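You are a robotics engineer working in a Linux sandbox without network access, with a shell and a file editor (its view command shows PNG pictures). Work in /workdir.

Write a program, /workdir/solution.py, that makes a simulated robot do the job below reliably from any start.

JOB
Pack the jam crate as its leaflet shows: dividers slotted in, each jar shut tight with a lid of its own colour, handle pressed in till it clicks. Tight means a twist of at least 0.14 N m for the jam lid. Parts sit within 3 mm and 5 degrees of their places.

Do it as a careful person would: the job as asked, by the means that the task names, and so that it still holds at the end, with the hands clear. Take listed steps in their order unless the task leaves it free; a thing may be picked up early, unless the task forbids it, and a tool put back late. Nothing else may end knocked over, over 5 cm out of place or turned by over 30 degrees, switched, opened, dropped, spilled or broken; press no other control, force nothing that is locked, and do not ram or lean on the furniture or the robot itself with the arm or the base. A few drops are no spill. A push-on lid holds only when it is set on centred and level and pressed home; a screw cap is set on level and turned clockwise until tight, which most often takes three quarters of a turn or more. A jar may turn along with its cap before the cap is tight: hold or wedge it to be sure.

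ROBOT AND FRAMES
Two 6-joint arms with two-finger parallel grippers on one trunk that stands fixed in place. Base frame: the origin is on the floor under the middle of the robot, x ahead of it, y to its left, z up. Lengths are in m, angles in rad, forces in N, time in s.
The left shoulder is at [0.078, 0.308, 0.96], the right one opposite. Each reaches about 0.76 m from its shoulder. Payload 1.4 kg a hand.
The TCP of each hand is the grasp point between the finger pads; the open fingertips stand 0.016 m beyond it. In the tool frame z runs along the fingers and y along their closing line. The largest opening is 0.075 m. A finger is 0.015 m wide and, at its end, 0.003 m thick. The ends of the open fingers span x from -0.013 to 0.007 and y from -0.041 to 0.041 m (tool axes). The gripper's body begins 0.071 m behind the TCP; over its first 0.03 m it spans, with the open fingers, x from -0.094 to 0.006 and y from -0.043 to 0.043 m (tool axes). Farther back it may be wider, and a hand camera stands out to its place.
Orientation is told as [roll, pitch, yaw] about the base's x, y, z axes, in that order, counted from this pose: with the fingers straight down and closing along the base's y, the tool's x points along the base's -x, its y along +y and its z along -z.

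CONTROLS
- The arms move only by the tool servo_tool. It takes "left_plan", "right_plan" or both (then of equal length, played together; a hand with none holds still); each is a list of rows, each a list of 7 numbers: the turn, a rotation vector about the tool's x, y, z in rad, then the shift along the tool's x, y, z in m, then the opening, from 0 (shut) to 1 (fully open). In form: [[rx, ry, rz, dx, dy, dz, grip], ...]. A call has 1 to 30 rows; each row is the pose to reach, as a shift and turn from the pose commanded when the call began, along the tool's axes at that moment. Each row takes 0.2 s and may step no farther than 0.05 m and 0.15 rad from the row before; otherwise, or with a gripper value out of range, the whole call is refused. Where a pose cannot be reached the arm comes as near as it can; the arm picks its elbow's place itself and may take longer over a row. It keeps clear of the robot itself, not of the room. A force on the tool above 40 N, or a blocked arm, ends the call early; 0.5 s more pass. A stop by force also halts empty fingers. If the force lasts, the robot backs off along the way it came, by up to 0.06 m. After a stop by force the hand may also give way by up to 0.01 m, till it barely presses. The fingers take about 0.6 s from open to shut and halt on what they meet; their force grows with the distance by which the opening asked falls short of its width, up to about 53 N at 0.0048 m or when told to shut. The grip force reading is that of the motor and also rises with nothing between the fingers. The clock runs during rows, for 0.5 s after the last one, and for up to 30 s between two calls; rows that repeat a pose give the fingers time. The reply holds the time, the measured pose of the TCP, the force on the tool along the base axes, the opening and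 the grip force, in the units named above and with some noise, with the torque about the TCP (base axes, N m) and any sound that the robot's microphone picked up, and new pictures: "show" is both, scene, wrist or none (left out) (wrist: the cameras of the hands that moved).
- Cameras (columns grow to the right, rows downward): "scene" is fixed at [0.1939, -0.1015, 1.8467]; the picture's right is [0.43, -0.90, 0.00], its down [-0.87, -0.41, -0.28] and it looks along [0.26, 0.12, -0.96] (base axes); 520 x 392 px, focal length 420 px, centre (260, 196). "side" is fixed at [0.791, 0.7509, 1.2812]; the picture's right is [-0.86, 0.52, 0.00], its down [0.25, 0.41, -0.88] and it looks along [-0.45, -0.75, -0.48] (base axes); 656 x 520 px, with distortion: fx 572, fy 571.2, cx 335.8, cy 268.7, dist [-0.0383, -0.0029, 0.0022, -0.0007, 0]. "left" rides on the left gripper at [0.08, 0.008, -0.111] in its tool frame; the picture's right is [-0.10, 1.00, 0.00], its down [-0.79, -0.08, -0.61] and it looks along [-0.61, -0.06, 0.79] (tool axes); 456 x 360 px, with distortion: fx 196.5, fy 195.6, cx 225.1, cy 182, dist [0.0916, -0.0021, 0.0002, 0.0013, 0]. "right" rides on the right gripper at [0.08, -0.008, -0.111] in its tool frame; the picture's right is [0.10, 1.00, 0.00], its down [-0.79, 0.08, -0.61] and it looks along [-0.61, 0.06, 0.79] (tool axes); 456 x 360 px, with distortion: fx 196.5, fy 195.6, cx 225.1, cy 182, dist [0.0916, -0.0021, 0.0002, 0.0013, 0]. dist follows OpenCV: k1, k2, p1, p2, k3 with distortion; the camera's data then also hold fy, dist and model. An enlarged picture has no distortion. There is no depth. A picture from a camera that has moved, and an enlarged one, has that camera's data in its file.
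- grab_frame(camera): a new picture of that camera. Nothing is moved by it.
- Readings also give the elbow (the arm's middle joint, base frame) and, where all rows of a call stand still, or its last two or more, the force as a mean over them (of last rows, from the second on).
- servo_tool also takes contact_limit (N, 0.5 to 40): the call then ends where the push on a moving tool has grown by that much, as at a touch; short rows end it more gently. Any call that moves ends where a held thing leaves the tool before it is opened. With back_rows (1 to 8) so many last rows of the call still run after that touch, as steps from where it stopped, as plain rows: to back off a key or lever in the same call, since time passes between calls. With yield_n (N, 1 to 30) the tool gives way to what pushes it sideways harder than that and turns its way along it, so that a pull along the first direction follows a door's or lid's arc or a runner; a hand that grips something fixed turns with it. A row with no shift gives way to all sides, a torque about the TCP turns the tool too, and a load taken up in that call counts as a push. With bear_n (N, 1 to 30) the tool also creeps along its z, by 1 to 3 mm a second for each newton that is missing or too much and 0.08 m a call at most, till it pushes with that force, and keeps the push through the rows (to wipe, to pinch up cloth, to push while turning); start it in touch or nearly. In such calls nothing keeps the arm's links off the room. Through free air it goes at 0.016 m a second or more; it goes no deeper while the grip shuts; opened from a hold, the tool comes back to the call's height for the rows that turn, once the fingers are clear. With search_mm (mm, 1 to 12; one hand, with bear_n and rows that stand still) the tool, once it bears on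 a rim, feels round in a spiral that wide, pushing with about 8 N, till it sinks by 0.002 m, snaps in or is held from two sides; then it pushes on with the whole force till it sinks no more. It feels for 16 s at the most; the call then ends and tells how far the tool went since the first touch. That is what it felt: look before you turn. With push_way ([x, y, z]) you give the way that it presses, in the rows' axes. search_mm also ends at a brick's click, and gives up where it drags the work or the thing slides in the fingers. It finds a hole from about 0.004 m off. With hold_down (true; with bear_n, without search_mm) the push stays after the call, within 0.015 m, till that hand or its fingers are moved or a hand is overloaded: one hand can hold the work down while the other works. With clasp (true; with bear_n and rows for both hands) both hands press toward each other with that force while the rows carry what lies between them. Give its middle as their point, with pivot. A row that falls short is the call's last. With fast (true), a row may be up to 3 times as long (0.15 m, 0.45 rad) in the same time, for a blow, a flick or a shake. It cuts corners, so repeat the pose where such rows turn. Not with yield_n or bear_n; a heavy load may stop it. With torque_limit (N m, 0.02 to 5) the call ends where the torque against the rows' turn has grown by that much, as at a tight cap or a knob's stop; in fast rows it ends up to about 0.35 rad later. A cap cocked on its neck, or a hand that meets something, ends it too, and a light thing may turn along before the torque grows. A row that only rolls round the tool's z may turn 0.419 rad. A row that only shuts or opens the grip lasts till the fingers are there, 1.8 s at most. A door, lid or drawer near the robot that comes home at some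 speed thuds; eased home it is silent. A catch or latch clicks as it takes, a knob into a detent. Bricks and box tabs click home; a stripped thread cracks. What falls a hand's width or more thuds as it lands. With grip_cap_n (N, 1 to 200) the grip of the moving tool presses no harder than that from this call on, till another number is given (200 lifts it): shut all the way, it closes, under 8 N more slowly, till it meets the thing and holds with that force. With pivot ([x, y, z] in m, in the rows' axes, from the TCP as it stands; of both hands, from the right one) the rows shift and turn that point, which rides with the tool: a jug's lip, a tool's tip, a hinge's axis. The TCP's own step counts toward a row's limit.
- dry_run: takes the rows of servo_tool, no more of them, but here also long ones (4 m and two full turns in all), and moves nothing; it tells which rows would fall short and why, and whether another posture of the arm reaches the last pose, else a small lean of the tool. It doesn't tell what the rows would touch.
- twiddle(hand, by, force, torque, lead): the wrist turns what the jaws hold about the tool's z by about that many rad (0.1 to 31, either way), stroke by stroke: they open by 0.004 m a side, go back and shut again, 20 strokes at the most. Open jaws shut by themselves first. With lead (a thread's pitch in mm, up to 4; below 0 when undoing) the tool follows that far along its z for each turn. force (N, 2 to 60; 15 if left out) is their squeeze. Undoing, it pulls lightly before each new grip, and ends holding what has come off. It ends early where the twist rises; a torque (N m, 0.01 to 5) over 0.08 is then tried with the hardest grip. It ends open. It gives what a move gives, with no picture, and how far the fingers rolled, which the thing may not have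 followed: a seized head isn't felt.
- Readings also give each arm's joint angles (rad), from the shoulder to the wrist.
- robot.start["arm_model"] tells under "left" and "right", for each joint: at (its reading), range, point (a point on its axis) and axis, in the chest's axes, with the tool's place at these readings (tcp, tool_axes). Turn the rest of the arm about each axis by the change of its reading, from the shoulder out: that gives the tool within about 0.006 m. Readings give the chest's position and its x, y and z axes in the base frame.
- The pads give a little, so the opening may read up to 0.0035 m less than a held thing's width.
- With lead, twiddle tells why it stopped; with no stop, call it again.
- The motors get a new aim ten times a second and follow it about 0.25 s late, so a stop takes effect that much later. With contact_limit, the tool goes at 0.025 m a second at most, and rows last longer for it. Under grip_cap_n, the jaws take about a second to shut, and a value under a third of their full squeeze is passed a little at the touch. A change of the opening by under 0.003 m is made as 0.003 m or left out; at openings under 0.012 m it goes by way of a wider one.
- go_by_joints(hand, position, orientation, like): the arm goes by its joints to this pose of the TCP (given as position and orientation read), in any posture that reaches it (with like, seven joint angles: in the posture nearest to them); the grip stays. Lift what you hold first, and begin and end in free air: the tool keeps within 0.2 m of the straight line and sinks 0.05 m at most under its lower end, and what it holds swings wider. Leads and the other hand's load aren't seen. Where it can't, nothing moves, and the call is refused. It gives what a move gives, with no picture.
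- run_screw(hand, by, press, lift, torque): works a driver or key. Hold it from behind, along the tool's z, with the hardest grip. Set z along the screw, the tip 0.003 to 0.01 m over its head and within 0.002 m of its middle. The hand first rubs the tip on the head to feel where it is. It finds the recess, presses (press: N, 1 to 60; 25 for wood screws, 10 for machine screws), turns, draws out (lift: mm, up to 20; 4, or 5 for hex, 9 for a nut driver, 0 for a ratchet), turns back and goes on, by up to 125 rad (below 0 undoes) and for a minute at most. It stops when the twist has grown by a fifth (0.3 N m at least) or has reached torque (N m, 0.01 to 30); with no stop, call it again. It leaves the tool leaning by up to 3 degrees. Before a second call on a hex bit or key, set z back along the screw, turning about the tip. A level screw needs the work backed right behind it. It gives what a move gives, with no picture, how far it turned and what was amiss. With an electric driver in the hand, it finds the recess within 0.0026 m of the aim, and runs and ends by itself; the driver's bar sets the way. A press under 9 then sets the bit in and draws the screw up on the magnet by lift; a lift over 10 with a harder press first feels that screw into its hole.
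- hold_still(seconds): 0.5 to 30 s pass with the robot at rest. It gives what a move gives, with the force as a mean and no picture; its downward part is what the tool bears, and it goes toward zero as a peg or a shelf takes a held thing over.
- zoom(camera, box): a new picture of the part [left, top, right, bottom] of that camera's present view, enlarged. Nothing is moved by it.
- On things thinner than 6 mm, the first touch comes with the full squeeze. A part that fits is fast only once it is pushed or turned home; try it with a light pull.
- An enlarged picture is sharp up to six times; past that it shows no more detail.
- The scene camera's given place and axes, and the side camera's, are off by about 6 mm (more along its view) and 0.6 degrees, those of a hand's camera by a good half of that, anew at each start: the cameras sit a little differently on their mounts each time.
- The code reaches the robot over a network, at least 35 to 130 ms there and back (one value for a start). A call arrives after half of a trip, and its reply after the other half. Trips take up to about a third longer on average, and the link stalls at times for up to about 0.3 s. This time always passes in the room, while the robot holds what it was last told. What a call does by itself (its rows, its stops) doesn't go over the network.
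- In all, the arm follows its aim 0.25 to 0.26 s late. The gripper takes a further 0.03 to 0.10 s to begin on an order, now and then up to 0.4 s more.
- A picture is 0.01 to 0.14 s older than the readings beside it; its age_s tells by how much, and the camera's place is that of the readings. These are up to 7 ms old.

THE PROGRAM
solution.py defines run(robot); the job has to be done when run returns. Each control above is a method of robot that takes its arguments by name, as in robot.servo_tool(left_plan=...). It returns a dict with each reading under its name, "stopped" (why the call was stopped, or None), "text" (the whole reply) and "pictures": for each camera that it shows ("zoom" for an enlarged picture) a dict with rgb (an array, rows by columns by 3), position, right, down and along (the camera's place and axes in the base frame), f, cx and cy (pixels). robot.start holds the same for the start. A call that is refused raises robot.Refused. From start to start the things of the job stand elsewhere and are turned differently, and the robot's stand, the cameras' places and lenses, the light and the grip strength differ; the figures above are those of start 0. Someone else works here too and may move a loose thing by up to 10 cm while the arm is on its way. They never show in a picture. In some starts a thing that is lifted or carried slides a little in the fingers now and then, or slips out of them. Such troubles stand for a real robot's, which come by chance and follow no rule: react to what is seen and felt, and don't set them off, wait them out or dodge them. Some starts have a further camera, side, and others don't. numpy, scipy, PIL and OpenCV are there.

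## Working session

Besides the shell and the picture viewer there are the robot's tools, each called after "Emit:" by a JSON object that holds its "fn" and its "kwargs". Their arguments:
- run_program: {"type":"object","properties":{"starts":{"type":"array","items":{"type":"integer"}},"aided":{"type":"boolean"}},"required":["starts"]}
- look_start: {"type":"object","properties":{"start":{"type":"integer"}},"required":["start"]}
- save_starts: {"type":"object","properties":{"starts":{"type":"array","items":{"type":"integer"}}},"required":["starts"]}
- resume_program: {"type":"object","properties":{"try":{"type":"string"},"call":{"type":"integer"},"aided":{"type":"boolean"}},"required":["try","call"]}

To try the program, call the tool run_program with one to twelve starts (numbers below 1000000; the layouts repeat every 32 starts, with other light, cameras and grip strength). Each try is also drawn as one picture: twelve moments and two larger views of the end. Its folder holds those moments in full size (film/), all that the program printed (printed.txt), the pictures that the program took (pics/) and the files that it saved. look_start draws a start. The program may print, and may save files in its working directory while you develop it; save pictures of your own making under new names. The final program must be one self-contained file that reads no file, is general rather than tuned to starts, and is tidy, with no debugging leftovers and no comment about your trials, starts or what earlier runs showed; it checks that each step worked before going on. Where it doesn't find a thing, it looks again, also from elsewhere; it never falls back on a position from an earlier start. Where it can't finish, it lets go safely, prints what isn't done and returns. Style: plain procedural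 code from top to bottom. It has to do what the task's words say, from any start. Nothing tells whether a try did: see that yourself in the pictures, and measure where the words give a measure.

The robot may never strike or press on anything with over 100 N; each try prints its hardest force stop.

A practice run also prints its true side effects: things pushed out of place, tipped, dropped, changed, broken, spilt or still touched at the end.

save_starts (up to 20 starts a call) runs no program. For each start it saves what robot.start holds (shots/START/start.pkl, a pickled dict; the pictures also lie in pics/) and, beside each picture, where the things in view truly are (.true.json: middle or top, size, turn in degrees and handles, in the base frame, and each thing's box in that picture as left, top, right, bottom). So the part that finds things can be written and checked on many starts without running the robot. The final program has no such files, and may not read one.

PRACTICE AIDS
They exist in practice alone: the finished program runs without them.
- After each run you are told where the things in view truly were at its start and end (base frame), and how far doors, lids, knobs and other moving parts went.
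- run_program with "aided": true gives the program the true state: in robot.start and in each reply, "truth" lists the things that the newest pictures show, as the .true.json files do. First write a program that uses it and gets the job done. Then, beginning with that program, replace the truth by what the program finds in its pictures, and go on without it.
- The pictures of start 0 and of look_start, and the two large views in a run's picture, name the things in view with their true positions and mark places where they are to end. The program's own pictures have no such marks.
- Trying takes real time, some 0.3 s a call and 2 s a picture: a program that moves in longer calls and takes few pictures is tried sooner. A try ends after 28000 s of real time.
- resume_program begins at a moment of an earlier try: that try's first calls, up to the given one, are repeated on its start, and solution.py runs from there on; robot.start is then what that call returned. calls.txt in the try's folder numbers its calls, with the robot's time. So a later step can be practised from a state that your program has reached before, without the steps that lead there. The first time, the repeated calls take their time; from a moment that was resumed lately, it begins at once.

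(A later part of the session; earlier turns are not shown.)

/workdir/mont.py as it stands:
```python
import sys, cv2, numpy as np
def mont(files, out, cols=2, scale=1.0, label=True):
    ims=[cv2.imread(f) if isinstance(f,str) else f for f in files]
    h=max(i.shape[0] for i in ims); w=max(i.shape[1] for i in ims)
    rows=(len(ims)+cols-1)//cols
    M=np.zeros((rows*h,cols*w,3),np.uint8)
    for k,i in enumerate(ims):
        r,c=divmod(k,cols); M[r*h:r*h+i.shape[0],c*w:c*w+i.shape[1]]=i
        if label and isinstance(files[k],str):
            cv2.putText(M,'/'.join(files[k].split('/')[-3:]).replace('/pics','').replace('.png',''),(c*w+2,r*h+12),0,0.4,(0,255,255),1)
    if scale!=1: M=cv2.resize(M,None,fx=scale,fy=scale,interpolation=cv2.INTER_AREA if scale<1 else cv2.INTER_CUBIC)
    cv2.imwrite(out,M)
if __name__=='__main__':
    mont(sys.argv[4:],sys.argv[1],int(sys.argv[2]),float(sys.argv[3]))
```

```bash
cd /workdir; ls; ls src dev runs; wc -l src/* dev/*
```

```text
dev
mont.py
pics
runs
shots
solution.py
src
start0
t1.py
t10.py
t2.py
t3.py
t4.py
t5.py
t6.py
t7.py
t8.py
t9.py
v
dev:
bundle.py
e1.py
e2.py
e3.py
kin0.py
off.py
shapes.py

runs:
002_start0
003_start4
004_start4
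005_start1
005_start10
005_start15
005_start5
005_start6
005_start7

src:
a_base.py
b_solids.py
d_fit.py
   83 src/a_base.py
   94 src/b_solids.py
  128 src/d_fit.py
   35 dev/bundle.py
   22 dev/e1.py
   38 dev/e2.py
   43 dev/e3.py
   49 dev/kin0.py
   78 dev/off.py
   74 dev/shapes.py
  644 total
```

```bash
cd /workdir; cat src/a_base.py src/b_solids.py src/d_fit.py
```

```text
"""Packs the jam crate: dividers, jars, lids and handle, in the order of the leaflet.

Every part is found by fitting the edges of its model to camera pictures. The fits feed one
Kalman filter that holds the poses of the parts, the cameras and the hands' true poses.
Lengths are in m and angles in rad, unless a name or comment says mm.
"""
import itertools

import cv2
import numpy as np
from scipy.spatial.transform import Rotation

MM = 0.001
DEG = np.pi / 180
TABLE_Z = 0.74
HANDS = ("left", "right")
UP = np.array([0.0, 0.0, 1.0])
FINGERS_DOWN = np.diag([-1.0, 1.0, -1.0])


# ---------------------------------------------------------------- poses

def unit(v):
    return v / np.maximum(np.linalg.norm(v, axis=-1, keepdims=True), 1e-12)


def wrap(angle, period=2 * np.pi):
    return (angle + period / 2) % period - period / 2


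def turn(vector):
    return Rotation.from_rotvec(vector).as_matrix()


def pose(rotation=np.eye(3), position=(0, 0, 0)):
    matrix = np.eye(4)
    matrix[:3, :3], matrix[:3, 3] = rotation, position
    return matrix


def shift(x=0.0, y=0.0, z=0.0):
    return pose(position=(x, y, z))


def upright(position, yaw=0.0):
    return pose(turn(yaw * UP), position)


def inverse(matrix):
    return pose(matrix[:3, :3].T, -matrix[:3, :3].T @ matrix[:3, 3])


def carry(matrix, points):
    return np.asarray(points) @ matrix[:3, :3].T + matrix[:3, 3]


def from_twist(twist):
    return pose(turn(twist[:3]), twist[3:])


def to_twist(matrix):
    return np.r_[Rotation.from_matrix(matrix[:3, :3]).as_rotvec(), matrix[:3, 3]]


def adjoint(matrix):
    """Carries a small twist (turn, shift) from the frame of matrix into its parent frame."""
    rotation = matrix[:3, :3]
    return np.block([[rotation, np.zeros((3, 3))], [np.cross(matrix[:3, 3], rotation.T).T, rotation]])


def yaw_of(matrix):
    return np.arctan2(matrix[1, 0], matrix[0, 0])


def tilt_of(matrix):
    return np.arccos(np.clip(matrix[2, 2], -1, 1))


def tool_pose(position, yaw=0.0, pitch=0.0):
    """The fingers point down, leaning by pitch toward the heading yaw; the camera trails behind."""
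    return pose(turn(yaw * UP) @ turn([0, -pitch, 0]) @ FINGERS_DOWN, position)


# ---------------------------------------------------------------- models made of convex solids

def solid(rings, colour, crease=0.5, weight=1.0, opaque=True, spacing=6 * MM):
    """A convex solid lofted through rings of corners (mm), with sample points on its edges.

    An edge counts with weight where it is an outline, and with crease where both its faces show.
    """
    rings = np.array(rings, float) * MM
    ahead = np.roll(rings, -1, 1)
    middle = rings.mean((0, 1))
    along = ahead - rings
    sides = unit(np.cross(along[:-1] + along[1:], rings[1:] - rings[:-1]))
    cap = unit(np.cross(rings[0] - rings[0].mean(0), along[0]).sum(0))
    faces = np.concatenate([np.broadcast_to(cap, rings[:1].shape), sides, np.broadcast_to(cap, rings[:1].shape)])
    on_face = np.concatenate([rings[:1], rings[:-1], rings[-1:]])
    faces = faces * np.sign(((on_face - middle) * faces).sum(-1, keepdims=True))
    groups = [(rings, ahead, faces[:-1], faces[1:]), (rings[:-1], rings[1:], faces[1:-1], np.roll(faces[1:-1], 1, 1))]
    start, end, first, second = (np.concatenate([g[k].reshape(-1, 3) for g in groups]) for k in range(4))
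    counts = np.maximum(1, np.linalg.norm(end - start, axis=1) / spacing + 0.37).astype(int)
    edge = np.repeat(np.arange(len(counts)), counts)
    share = np.concatenate([(np.arange(n) + 0.5) / n for n in counts])[:, None]
    planes = np.c_[faces.reshape(-1, 3), (faces * on_face).sum(-1).ravel()]
    sharp = (first * second).sum(1)[edge] < 0.8
    return {"point": start[edge] + share * (end - start)[edge], "tangent": unit(end - start)[edge],
            "first": first[edge], "second": second[edge], "crease": crease * sharp,
            "weight": np.full(len(edge), weight), "colour": np.tile(np.log(np.add(colour, 15.0)), (len(edge), 1)),
            "planes": np.unique(planes.round(7), axis=0), "corners": rings.reshape(-1, 3), "opaque": opaque}


def depth_outside(part, points):
    """How far points lie outside a solid (below zero inside it)."""
    return (points @ part["planes"][:, :3].T - part["planes"][:, 3]).max(-1)


def assemble(solids):
    """Joins solids to a model, leaving out the edges that are buried or lie in flush joints."""
    keys = ("point", "tangent", "first", "second", "crease", "weight", "colour")
    model = {key: np.concatenate([part[key] for part in solids]) for key in keys}
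    first, second = model["first"], model["second"]
    owner = np.repeat(np.arange(len(solids)), [len(part["point"]) for part in solids])

    def filled(offset):
        probe = model["point"] + 0.1 * MM * offset
        return np.any([(depth_outside(part, probe) < 0) & (owner != k) & part["opaque"]
                       for k, part in enumerate(solids)], axis=0)

    past_first, past_second = (filled(unit(a - b * (a * b).sum(1, keepdims=True)) - 0.3 * b)
                               for a, b in ((second, first), (first, second)))
    beyond = filled(first + second)
    keep = (past_first == beyond) & ~past_second | (past_second == beyond) & ~past_first
    model["hollow"] = beyond
    model = {key: value[keep] for key, value in model.items()}
    model["solids"] = solids
    return model


def slab(outline, axis, low, high, colour, **look):
    """A flat outline drawn out along an axis from low to high."""
    return solid([np.insert(np.array(outline, float), axis, level, axis=1) for level in (low, high)], colour, **look)


def block(xs, ys, zs, colour, **look):
    return slab([(xs[0], ys[0]), (xs[1], ys[0]), (xs[1], ys[1]), (xs[0], ys[1])], 2, *zs, colour, **look)


def circle(radius, count=40):
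    angles = np.arange(count) * 2 * np.pi / count
    return radius * np.c_[np.cos(angles), np.sin(angles)]


def rounded_square(half, radius):
    angles = (np.arange(4)[:, None] + np.linspace(0, 1, 4)).ravel() * np.pi / 2
    centres = np.repeat([(1, 1), (-1, 1), (-1, -1), (1, -1)], 4, axis=0) * (half - radius)
    return centres + radius * np.c_[np.cos(angles), np.sin(angles)]


def stack(levels, colour, **look):
    """A solid through (outline, height) levels."""
    return solid([np.insert(outline, 2, height, axis=1) for outline, height in levels], colour, **look)


def patch(outline, height, colour, **look):
    """A level patch of colour: so thin and so undercut that its whole border is an outline."""
    return stack([(outline * 0.01, height - 0.02), (outline, height)], colour, **look)


def ray_span(part, origins, directions):
    """Where rays enter and leave a solid; they miss it where the first exceeds the second."""
    normals, offsets = part["planes"][:, :3], part["planes"][:, 3]
    rate = directions @ normals.T
    reach = (offsets - origins @ normals.T) / np.where(np.abs(rate) < 1e-12, 1e-12, rate)
    return np.where(rate < 0, reach, -np.inf).max(-1), np.where(rate >= 0, reach, np.inf).min(-1)


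# ---------------------------------------------------------------- fitting a model's edges to a picture

def project(view, points):
    """Pixel places of points given in the camera's frame."""
    return points[..., :2] / np.maximum(points[..., 2:], 1e-4) * view["f"] + view["centre"]


def sample(image, places):
    places = places.astype(np.float32)
    return cv2.remap(image, places[..., 0], places[..., 1], cv2.INTER_LINEAR, borderMode=cv2.BORDER_REPLICATE)


def visible_edges(view, model, placed, others):
    """The edge points of a model that show, each with the change of colour expected across it.

    placed is the model's pose in the camera's frame, others lists (model, pose) of the things around.
    """
    eye = inverse(placed)[:3, 3]
    ray = model["point"] - eye
    front, back = (ray * model["first"]).sum(1) < 0, (ray * model["second"]).sum(1) < 0
    outline = (front != back) & ~model["hollow"]
    weight = np.where(outline, model["weight"], model["crease"]) * (front | back)
    points = carry(placed, model["point"])
    places = project(view, points)
    inside = (places > 4).all(1) & (places < np.array(view["image"].shape[1::-1]) - 5).all(1)
    index = np.flatnonzero((weight > 0) & inside & (points[:, 2] > 0.02))
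    outward = unit(model["first"] + model["second"])[index]
    behind = np.tile(np.log(np.add(BLUE, 15.0)), (len(index), 1))
    nearest = np.full(len(index), np.inf)
    seen = np.ones(len(index), bool)
    probe = carry(placed, model["point"][index] + 0.3 * MM * outward)
    for thing, where in [(model, placed)] + others:
        to_thing = inverse(where)
        for part in thing["solids"]:
            box = project(view, carry(where, part["corners"]))
            near = np.flatnonzero(((places[index] > box.min(0) - 6) & (places[index] < box.max(0) + 6)).all(1))
            if not part["opaque"] or not len(near):
                continue
            for offset in [0.0] if thing is model else [0.0, 1.5 * MM, -1.5 * MM]:
                rays = (probe[near] + offset * outward[near] @ placed[:3, :3].T) @ where[:3, :3]
                enter, leave = ray_span(part, to_thing[:3, 3], rays)
                hit = (enter < leave) & (leave > 0)
                seen[near] &= ~(hit & (enter < (0.993 if thing is model else 0.97)))
                closer = near[hit & (enter < nearest[near]) & (offset == 0)]
                nearest[closer], behind[closer] = enter[np.searchsorted(near, closer)], part["colour"][0]
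    contrast = (behind - model["colour"][index]) * outline[index, None]
    contrast = contrast - 0.7 * contrast.mean(1, keepdims=True)
    signed = np.linalg.norm(contrast, axis=1) > 0.2
    weight = np.where(signed, weight[index], np.minimum(weight[index], 0.5))
    return index[seen], (unit(contrast) * signed[:, None])[seen], weight[seen]


def edge_candidates(view, places, normals, cues, reach):
    """Offsets (px) and strengths of the likeliest picture edges along each normal."""
    steps = np.arange(-reach - 2, reach + 3)
    line = places[:, None] + steps[:, None] * normals[:, None]
    sideways = 1.5 * normals[:, None, ::-1] * [-1, 1]
    strips = [sample(view["image"], line + k * sideways) for k in (-1, 0, 1)]
    profile = sum(strips) / 3
    slope = np.linalg.norm(profile[:, 2:] - profile[:, :-2], axis=2)
    before, here, after = slope[:, :-2], slope[:, 1:-1], slope[:, 2:]
    askew = np.linalg.norm(strips[2] - strips[0], axis=2)[:, 2:-2]
    jump = np.log((profile[:, 4:] + 15) / (profile[:, :-4] + 15))
    strength = np.where(cues.any(1)[:, None], (jump * cues[:, None]).sum(2) / 0.16, np.linalg.norm(jump, axis=2) / 0.25)
    strength = np.tanh(strength - 0.2) * ((here >= before) & (here > after) & (here > askew) & (here > 4))
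    offsets = steps[2:-2] + 0.5 * (before - after) / np.minimum(before - 2 * here + after, -1e-6)
    best = np.argsort(-strength, axis=1)[:, :3 + reach // 8]
    return np.take_along_axis(offsets, best, 1), np.take_along_axis(strength, best, 1).clip(0)


def edge_equations(view, model, placed, index):
    """Pixel places and outward normals of edge points, and how a twist of the model moves them."""
    points = model["point"][index]
    seen = carry(placed, points)
    places = project(view, seen)
    tangent = unit(project(view, carry(placed, points + 1e-4 * model["tangent"][index])) - places)
    normals = tangent[:, ::-1] * [-1, 1]
    pull = np.c_[normals, -(normals * seen[:, :2]).sum(1) / seen[:, 2]] * view["f"] / seen[:, 2:] @ placed[:3, :3]
    sign = np.where((pull * (model["first"] + model["second"])[index]).sum(1) < 0, -1.0, 1.0)[:, None]
    return places, normals * sign, np.c_[np.cross(points, pull), pull] * sign


def best_match(rows, offsets, strengths, trust, starts, widths, origin):
    """Robust least squares from many starts at once; origin is where the prior is centred."""
    states = starts
    for width in widths:
        error = offsets - (states @ rows.T)[..., None]
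        match = strengths * np.exp(-0.5 * (error / width) ** 2)
        chosen = match.argmax(2)[..., None]
        weights = np.take_along_axis(match, chosen, 2)[..., 0] * trust
        error = np.take_along_axis(error, chosen, 2)[..., 0]
        scores = weights.sum(1) - 0.5 * ((states - origin) ** 2).sum(1)
        weighted = rows.T * (weights / max(1.0, width / 2) ** 2)[:, None]
        information = weighted @ rows
        states = states + np.linalg.solve(information + np.eye(6), weighted @ error[..., None] - (states - origin)[..., None])[..., 0]
    best = scores.argmax()
    return states[best], information[best], weights[best]


def fit_model(view, model, placed, covariance, others):
    """Fits a model whose pose in the camera's frame is known up to a twist of that covariance.

    Returns the twist found, its information matrix and the share of the edges that agree with it.
    """
    values, vectors = np.linalg.eigh(covariance)
    basis = vectors * np.sqrt(values.clip(1e-12))
    random = np.random.default_rng(0)
    state = np.zeros(6)
    for spread in (1.0, 0.4, 0.1, 0.0):
        now = placed @ from_twist(basis @ state)
        index, cues, weight = visible_edges(view, model, now, others)
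        if len(index) < 8:
            return np.zeros(6), np.zeros((6, 6)), 0.0
        places, normals, rows = edge_equations(view, model, now, index)
        rows = rows @ basis
        doubt = spread * np.percentile(np.linalg.norm(rows, axis=1), 80)
        offsets, strengths = edge_candidates(view, places, normals, cues, int(min(4 + 3 * doubt, 70)))
        fine = max(1.0, 0.25 * MM * view["f"] / np.median(carry(now, model["point"][index])[:, 2]))
        starts = random.normal(size=(int(min(1 + 25 * doubt, 160)), 6)) * spread
        starts[0] = 0
        widths = np.geomspace(max(fine, doubt / 2.5), fine * (1 + spread), 9)
        trust = weight / fine ** 2 * min(0.5, 50 / weight.sum())
        step, information, agreed = best_match(rows, offsets, strengths, trust, starts, widths, -state)
        state = state + step
    to_state = np.linalg.inv(basis)
    return basis @ state, to_state.T @ information @ to_state, agreed.sum() / trust.sum()
```

```bash
cd /workdir; cat dev/shapes.py dev/kin0.py dev/off.py
```

```text
BLUE = (85, 105, 145)
PINE, BIRCH, WALNUT, GREY, STEEL = (205, 160, 100), (215, 190, 130), (130, 80, 55), (125, 120, 100), (200, 200, 200)
GLASS, BLACK = (185, 190, 185), (55, 55, 58)
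JAMS = {"red": (170, 45, 50), "orange": (215, 125, 50), "purple": (75, 55, 75)}
CLOTHS = {"red": (190, 70, 75), "orange": (220, 150, 70), "purple": (125, 85, 160)}
G_CRATE=dict(a=90.6,b=62.5,h=40,ia=83.6,ib=55.4,fl=4,gw=2.35,gx=28.5,so=100.6,sw=13,st=2.5,sz=33.8,sz0=12)
def crate_model(g=G_CRATE):
    a,b,h,ia,ib,fl,gw,gx=[g[k] for k in 'a b h ia ib fl gw gx'.split()]
    solids = [block((-a, a), (-b, b), (0, fl), PINE)]
    for s in (1, -1):
        solids += [block((-a, a), (s * (ib+2), s * b), (fl, h), PINE), block((s * (ia+2), s * a), (-ib-2, ib+2), (fl, h), PINE)]
        for low, high in ((-ia-2, -gx-gw), (-gx+gw, gx-gw), (gx+gw, ia+2)):
            solids.append(block((low, high), (s * ib, s * (ib+2)), (fl, h), PINE))
        for t in (1, -1):
            solids.append(block((s * ia, s * (ia+2)), (t * gw, t * ib), (fl, h), PINE))
            solids.append(block((s * a, s * (g['so']-g['st'])), (t * (g['sw']-g['st']), t * g['sw']), (g['sz0'], g['sz']), STEEL, crease=0.3, weight=0.5))
        solids.append(block((s * (g['so']-g['st']), s * g['so']), (-g['sw'], g['sw']), (g['sz0'], g['sz']), STEEL, crease=0.3, weight=0.5))
    return assemble(solids)
G_JAR=dict(jh=22.5,jr=5,jz0=4,jz1=47,ro=17,ri=15,top=66,gh=25,gr=7,gz=47,rb=17.5,bz=59)
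def jar_model(c,g=G_JAR):
    jam=JAMS[c]
    return assemble([stack([(rounded_square(g['jh'], g['jr']), z) for z in (g['jz0'], g['jz1'])], jam, crease=1.0, spacing=4*MM),
                     stack([(rounded_square(g['gh'], g['gr']), z) for z in (0, g['gz'])], BLUE, crease=0, weight=0.3, opaque=False),
                     stack([(circle(g['ro']), z) for z in (52, g['top'])], GLASS),
                     stack([(circle(g['ri']), z) for z in (g['top']+.01, g['top']+.02)], GLASS)])
G_LID=dict(r=20,h=14,rt=19,ht=13)
def lid_model(c,g=G_LID):
    return assemble([stack([(circle(g['r']), 0), (circle(g['r']), g['ht']), (circle(g['rt']), g['h'])], CLOTHS[c])])
G_FIN=dict(x0=6,x1=6,x2=6,zt=16,t0=3,xb0=-9,z1=-8,t1=6,xb1=-30,z2=-55,t2=25,xb2=-94,z15=-32,xb15=-55,i0=0,i1=0)
def finger_model(side,g=G_FIN):
    def ring(z,t,xb,xf,i=0): return [(xf,side*i,z),(xf,side*t,z),(xb,side*min(t,3+0*t),z),(xb,side*i,z)]
    r0=ring(g['zt'],g['t0'],g['xb0'],g['x0'],g['i0']); r1=ring(g['z1'],g['t1'],g['xb1'],g['x1'],g['i1']); r2=ring(g['z2'],g['t2'],g['xb2'],g['x2'])
    return assemble([solid([r0,r1],BLACK,crease=0,spacing=1.5*MM),solid([r1,r2],BLACK,crease=0,spacing=3*MM)])
G_FIN=dict(x0=5.1,x1=5.8,x2=6,zt=16,t0=3.1,xb0=-7.3,z1=-12.1,t1=7.7,xb1=-26.1,z2=-55,t2=25.4,xb2=-94,z15=-32,xb15=-44,t15=15.9,i0=0.45,i1=0)
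def finger_model(side,g=G_FIN):
    def ring(z,t,xb,xf,i=0): return [(xf,side*i,z),(xf,side*t,z),(xb,side*3,z),(xb,side*i,z)]
    r0=ring(g['zt'],g['t0'],g['xb0'],g['x0'],g['i0']); r1=ring(g['z1'],g['t1'],g['xb1'],g['x1'],g['i1']); r15=ring(g['z15'],g['t15'],g['xb15'],g['x2']); r2=ring(g['z2'],g['t2'],g['xb2'],g['x2'])
    return assemble([solid([r0,r1],(25,25,27),crease=0,spacing=1.5*MM),solid([r1,r15],(25,25,27),crease=0,spacing=2*MM),solid([r15,r2],BLACK,crease=0,weight=0)])
G_RACK=dict(sl=57,ll=85,th=2,h=34,ch=2.5,nw=2.3,nd=17,bz=6,by0=-10,by1=92,bx=45,rx=35,rw=5,rz=15,hy0=-8,hy1=-55,hx=105,hyc=-42,lx=94,lt=3,lw=10,lz=130,barz=120,br=7,fx=5,fw=4,fz=16)
def short_solids(g):
    L,h,c,nw,nd=g['sl'],g['h'],g['ch'],g['nw'],g['nd']; t=g['th']
    return [slab([(s*nw,0),(s*(L-c),0),(s*L,c),(s*L,h),(s*(nw+1.5),h),(s*nw,h-3)],1,-t,t,BIRCH) for s in (1,-1)]+[block((-nw,nw),(-t,t),(0,h-nd),BIRCH)]
def long_solids(g):
    L,h,c,nw,nd=g['ll'],g['h'],g['ch'],g['nw'],g['nd']; t=g['th']
    return [slab([(s*(28.5+nw),0),(s*(L-c),0),(s*L,c),(s*L,h),(s*(28.5+nw),h)],1,-t,t,BIRCH) for s in (1,-1)]+[block((-28.5+nw,28.5-nw),(-t,t),(0,h),BIRCH)]+[block((s*28.5-nw,s*28.5+nw),(-t,t),(nd,h),BIRCH) for s in (1,-1)]
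def handle_solids(g):
    return [block((s*(g['lx']-g['lt']),s*(g['lx']+g['lt'])),(-g['lw'],g['lw']),(0,g['lz']),WALNUT) for s in (1,-1)]+[slab(circle(g['br'],24)+[0,g['barz']],0,-g['lx']+g['lt'],g['lx']-g['lt'],WALNUT)]
def moved(solids,v):
    v=np.array(v)*MM
    return [dict(s,point=s['point']+v,corners=s['corners']+v,planes=np.c_[s['planes'][:,:3],s['planes'][:,3]+s['planes'][:,:3]@v]) for s in solids]
def rack_solids(g):
    s=[block((-g['bx'],g['bx']),(g['by0'],g['by1']),(0,g['bz']),GREY),block((-g['hx'],g['hx']),(g['hy1'],g['hy0']),(0,g['bz']),GREY)]
    s+=[block((-g['rx'],g['rx']),(y+k*2.3,y+k*(2.3+g['rw'])),(g['bz'],g['rz']),GREY) for y in (0,40,80) for k in (1,-1)]
    s+=[block((k*g['lx']-g['fx'],k*g['lx']+g['fx']),(g['hyc']+j*10.3,g['hyc']+j*(10.3+g['fw'])),(g['bz'],g['fz']),GREY) for k in (1,-1) for j in (1,-1)]
    return s
def full_rack(g=G_RACK):
    return assemble(rack_solids(g)+moved(long_solids(g),(0,0,g['bz']))+moved(short_solids(g),(0,40,g['bz']))+moved(short_solids(g),(0,80,g['bz']))+moved(handle_solids(g),(0,g['hyc'],g['bz'])))
G_JAR=dict(jh=22.9,jr=8,jz0=5,jz1=46.3,ro=17.1,ri=15.1,top=66,gh=24.5,gr=7,gz=45,gz0=2)
def jar_model(c,g=G_JAR):
    jam=np.array(JAMS[c]); sq=rounded_square(g['jh'], g['jr'])
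    return assemble([stack([(sq*0.995, z) for z in (g['jz0'], g['jz1']-.3)], 0.8*jam+0.1*np.array(BLUE), crease=0, weight=0.5),
                     patch(sq, g['jz1'], jam*1.15+15, spacing=3*MM),
                     stack([(rounded_square(g['gh'], g['gr']), z) for z in (g['gz0'], g['gz'])], BLUE, crease=0, weight=0.3, opaque=False),
                     stack([(circle(g['ro']-.1), z) for z in (52, g['top']-.3)], (150,150,150), crease=0, weight=0),
                     patch(circle(g['ro']), g['top'], (240,240,240)),
                     patch(circle(g['ri']), g['top']+.2, jam*.5+40)])
G_LID=dict(r=19.8,h=14,rt=19,z0=0.3)
def lid_model(c,g=G_LID):
    k=np.array(CLOTHS[c])
    return assemble([stack([(circle(g['r']), g['z0']), (circle(g['r']), g['h']-.8)], k*k/k.max()*.7,crease=0), patch(circle(g['rt']),g['h'],k*.7+70,weight=0.7)])
G_RACK.update(hy1=-63,hy0=-15,lz=122,barz=113,bx=50,by1=97,by0=-15,hyc=-45,hx=107)
G_JAR.update(jh=22.85,jr=8.5,jz0=5.8,jz1=46.2,ro=17,ri=15.1,gh=24.9,gr=8.9,gz=42,gz0=2)
G_LID.update(r=19.85,rt=19.35,z0=.3)
G_RACK.update(sl=56.7,ll=85,th=2,ch=2.75,nw=2.45,nd=17.5,by0=-16,by1=96,bx=49.8,rx=34.8,rw=6,rz=16,hy0=-16,hy1=-61.6,hx=104,hyc=-46,lx=94.35,lt=2.75,lw=9.8,lz=120,barz=108.2,br=6.9,fx=5.8,fw=5.3,fz=16.5)
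import numpy as np, pickle
from scipy.spatial.transform import Rotation as Rot
DOWN = np.diag([-1.0, 1.0, -1.0])
def rv(v): return Rot.from_rotvec(v).as_matrix()
def pose(R, p):
    T = np.eye(4); T[:3, :3] = R; T[:3, 3] = p
    return T
def inv(T): return pose(T[:3, :3].T, -T[:3, :3].T @ T[:3, 3])
def tool(p, yaw=0.0, pitch=0.0):
    return pose(rv([0, 0, yaw]) @ rv([0, -pitch, 0]) @ DOWN, p)
def read(r, h):
    return pose(Rot.from_euler('xyz', r[h + '_orientation']).as_matrix() @ DOWN, r[h + '_position'])
class Log:
    def __init__(s, robot):
        s.robot = robot; s.start = robot.start; s.Refused = robot.Refused; s.log = []; s.n = 0; s.tag = None
    def __getattr__(s, name):
        f = getattr(s.robot, name)
        def g(**k):
            r = f(**k); s.n += 1
            e = {a: b for a, b in r.items() if a != 'pictures'}
            e['pictures'] = {c: {a: b for a, b in p.items() if a != 'rgb'} for c, p in (r.get('pictures') or {}).items()}
            s.log.append(dict(n=s.n, name=name, args=k, reply=e, tag=s.tag))
            return r
        return g
    def save(s): pickle.dump(dict(log=s.log, start={a: b for a, b in s.start.items() if a != 'pictures'}), open('log.pkl', 'wb'))
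CMD = {}; GRIP = {'left': 1.0, 'right': 1.0}
def go(robot, h, T, grip=None, step=0.04, hold=0, **k):
    if grip is not None: GRIP[h] = grip
    D = inv(CMD[h]) @ T
    w = Rot.from_matrix(D[:3, :3]).as_rotvec(); d = D[:3, 3]
    n = int(max(1, np.ceil(np.linalg.norm(d) / step), np.ceil(np.linalg.norm(w) / 0.12)))
    rows = [[*map(float, w * min(i, n) / n), *map(float, d * min(i, n) / n), GRIP[h]] for i in range(1, n + 1 + hold)]
    r = robot.servo_tool(**{h + '_plan': rows}, **k)
    CMD[h] = T
    return r
def err(r, h):
    M = read(r, h); return np.round((M[:3, 3] - CMD[h][:3, 3]) * 1000, 1), np.round(np.degrees(Rot.from_matrix(M[:3, :3] @ CMD[h][:3, :3].T).as_rotvec()), 2)
def proj(p, X):
    d = np.atleast_2d(X) - p['position']
    x = d @ p['right'] / (d @ p['along']); y = d @ p['down'] / (d @ p['along'])
    if 'dist' in p:
        k1, k2, p1, p2, k3 = p['dist']; r2 = x*x + y*y; k = 1 + k1*r2 + k2*r2*r2 + k3*r2**3
        x, y = x*k + 2*p1*x*y + p2*(r2 + 2*x*x), y*k + p1*(r2 + 2*y*y) + 2*p2*x*y
    return np.stack([p['f']*x + p['cx'], p.get('fy', p['f'])*y + p['cy']], 1)
def zoom_at(robot, cam, p, X, mag):
    u, v = proj(p, X)[0]; H, W = p['rgb'].shape[:2]
    w, h = W/mag/2, H/mag/2
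    u = np.clip(u, w, W-w); v = np.clip(v, h, H-h)
    return robot.zoom(camera=cam, box=[int(u-w), int(v-h), int(u+w), int(v+h)])['pictures']['zoom']
import numpy as np, cv2, json, pickle, glob, os, sys
from scipy.spatial.transform import Rotation as Rot
from scipy.optimize import least_squares
from scipy.ndimage import map_coordinates, gaussian_filter
sys.path.insert(0,'/workdir'); sys.path.insert(0,'/workdir/dev')
from mont import mont
from kin0 import rv,pose,inv,tool,read,DOWN
np.set_printoptions(precision=4,suppress=True,linewidth=170)
def load(f):
    p={k:(np.array(v) if isinstance(v,list) else v) for k,v in json.load(open(f.replace('.png','.json'))).items()}
    p['rgb']=cv2.imread(f)[:,:,::-1].copy(); p['file']=f
    if 'dist' in p:
        K=np.array([[p['f'],0,p['cx']-.5],[0,p['fy'],p['cy']-.5],[0,0,1]]); K2=K.copy(); K2[1,1]=p['f']
        p['rgb']=cv2.undistort(p['rgb'],K,p['dist'].astype(float),None,K2)
    U,_,V=np.linalg.svd(np.stack([p['right'],p['down'],p['along']],1))
    p['T']=pose(U@V,p['position']); return p
def prj(p,T,X):
    d=(X-T[:3,3])@T[:3,:3]
    return d[...,:2]/d[...,2:]*p['f']+[p['cx']-.5,p['cy']-.5]
def ray(p,T,uv):
    uv=np.atleast_2d(uv); return np.c_[(uv-[p['cx']-.5,p['cy']-.5])/p['f'],np.ones(len(uv))]@T[:3,:3].T
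def onz(p,T,uv,z):
    r=ray(p,T,uv); return T[:3,3]+r*((z-T[2,3])/r[:,2])[:,None]
def dpose(x,c=np.zeros(3)):
    R=rv(x[:3]); return pose(R,c-R@c+x[3:6])
def hidden(X,eye,boxes,eps=3e-4):
    h=np.zeros(len(X),bool); d=eye-X; d=np.where(abs(d)<1e-9,1e-9,d)
    for lo,hi in boxes:
        t0=(np.array(lo)+eps-X)/d; t1=(np.array(hi)-eps-X)/d
        a=np.minimum(t0,t1).max(1); b=np.maximum(t0,t1).min(1)
        h|=(a<b)&(b>0)&(a<1)
    return h
def sample(segs,ns):
    X=[];D=[]
    for (a,b),n in zip(segs,ns):
        a=np.array(a,float);b=np.array(b,float); t=(np.arange(n)+1)/(n+1)
        X.append(a+t[:,None]*(b-a)); D.append(np.tile((b-a)/np.linalg.norm(b-a),(n,1)))
    return np.vstack(X),np.vstack(D)
def edges(p,uv,nrm,R,sig=0.8):
    if 'sm' not in p: p['sm']=cv2.GaussianBlur(p['rgb'].astype(np.float32),(0,0),sig)
    s=np.arange(-R-1,R+1.01,0.5); tg=np.c_[-nrm[:,1],nrm[:,0]]
    prof=0
    for o in (-2,-1,0,1,2):
        q=(uv[:,None]+s[None,:,None]*nrm[:,None]+o*tg[:,None]).astype(np.float32)
        prof=prof+cv2.remap(p['sm'],q[...,0],q[...,1],cv2.INTER_LINEAR,borderMode=cv2.BORDER_REPLICATE)/5
    g=np.linalg.norm(prof[:,2:]-prof[:,:-2],axis=2); s=s[1:-1]
    pk=(g[:,1:-1]>=g[:,:-2])&(g[:,1:-1]>g[:,2:])
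    sc=np.where(pk,np.minimum(g[:,1:-1],25)*np.exp(-.5*(s[1:-1]/(R*.6))**2),0)
    k=sc.argmax(1)+1; i=np.arange(len(uv)); a,b,c=g[i,k-1],g[i,k],g[i,k+1]
    off=s[k]+.5*.5*(a-c)/np.minimum(a-2*b+c,-1e-6)
    return off,np.where(sc.max(1)>0,b,0)
def draw(p,uv,s=2,col=(0,255,0),im=None):
    if im is None: im=cv2.resize(p['rgb'][:,:,::-1],None,fx=s,fy=s,interpolation=cv2.INTER_CUBIC)
    for u in uv:
        if np.abs(u).max()<5000: cv2.circle(im,(int(((u[0]+.5)*s-.5)*16),int(((u[1]+.5)*s-.5)*16)),12,col,-1,cv2.LINE_AA,4)
    return im
def grid(f,box,s):
    im=cv2.imread(f)[box[1]:box[3],box[0]:box[2]]; im=cv2.resize(im,None,fx=s,fy=s,interpolation=cv2.INTER_CUBIC)
    return im
def getlog(d): return pickle.load(open(d+'/log.pkl','rb'))
def pics_with_readings(d):
    L=getlog(d); fs=sorted(f for f in glob.glob(d+'/pics/*.png') if not os.path.basename(f).startswith('000'))
    out=[]; last=L['start']; k=0
    for e in L['log']:
        if 'left_position' in e['reply']: last=e['reply']
        for c in e['reply']['pictures']:
            out.append(dict(file=fs[k],cam=e['args'].get('camera',c),kind=c,read=last,tag=e['tag'],truth=e['reply'].get('truth'),n=e['n'])); k+=1
    return out
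def source(*files):
    ns={}
    for f in files: exec(compile(open('/workdir/'+f).read(),f,'exec'),ns)
    return ns
def mkview(p):
    return dict(image=cv2.GaussianBlur(p['rgb'].astype(np.float32),(0,0),0.7),f=p['f'],centre=np.array([p['cx'],p['cy']])-.5,rgb=p['rgb'])
def overlay(S,view,model,C,others=[],s=1,im=None):
    i,cue,w=S['visible_edges'](view,model,C,others)
    uv=S['project'](view,S['carry'](C,model['point'][i])); sg=cue.any(1)
    im=draw(view,uv[sg],s,(0,255,0),im); return draw(view,uv[~sg],s,(255,0,255),im)
```

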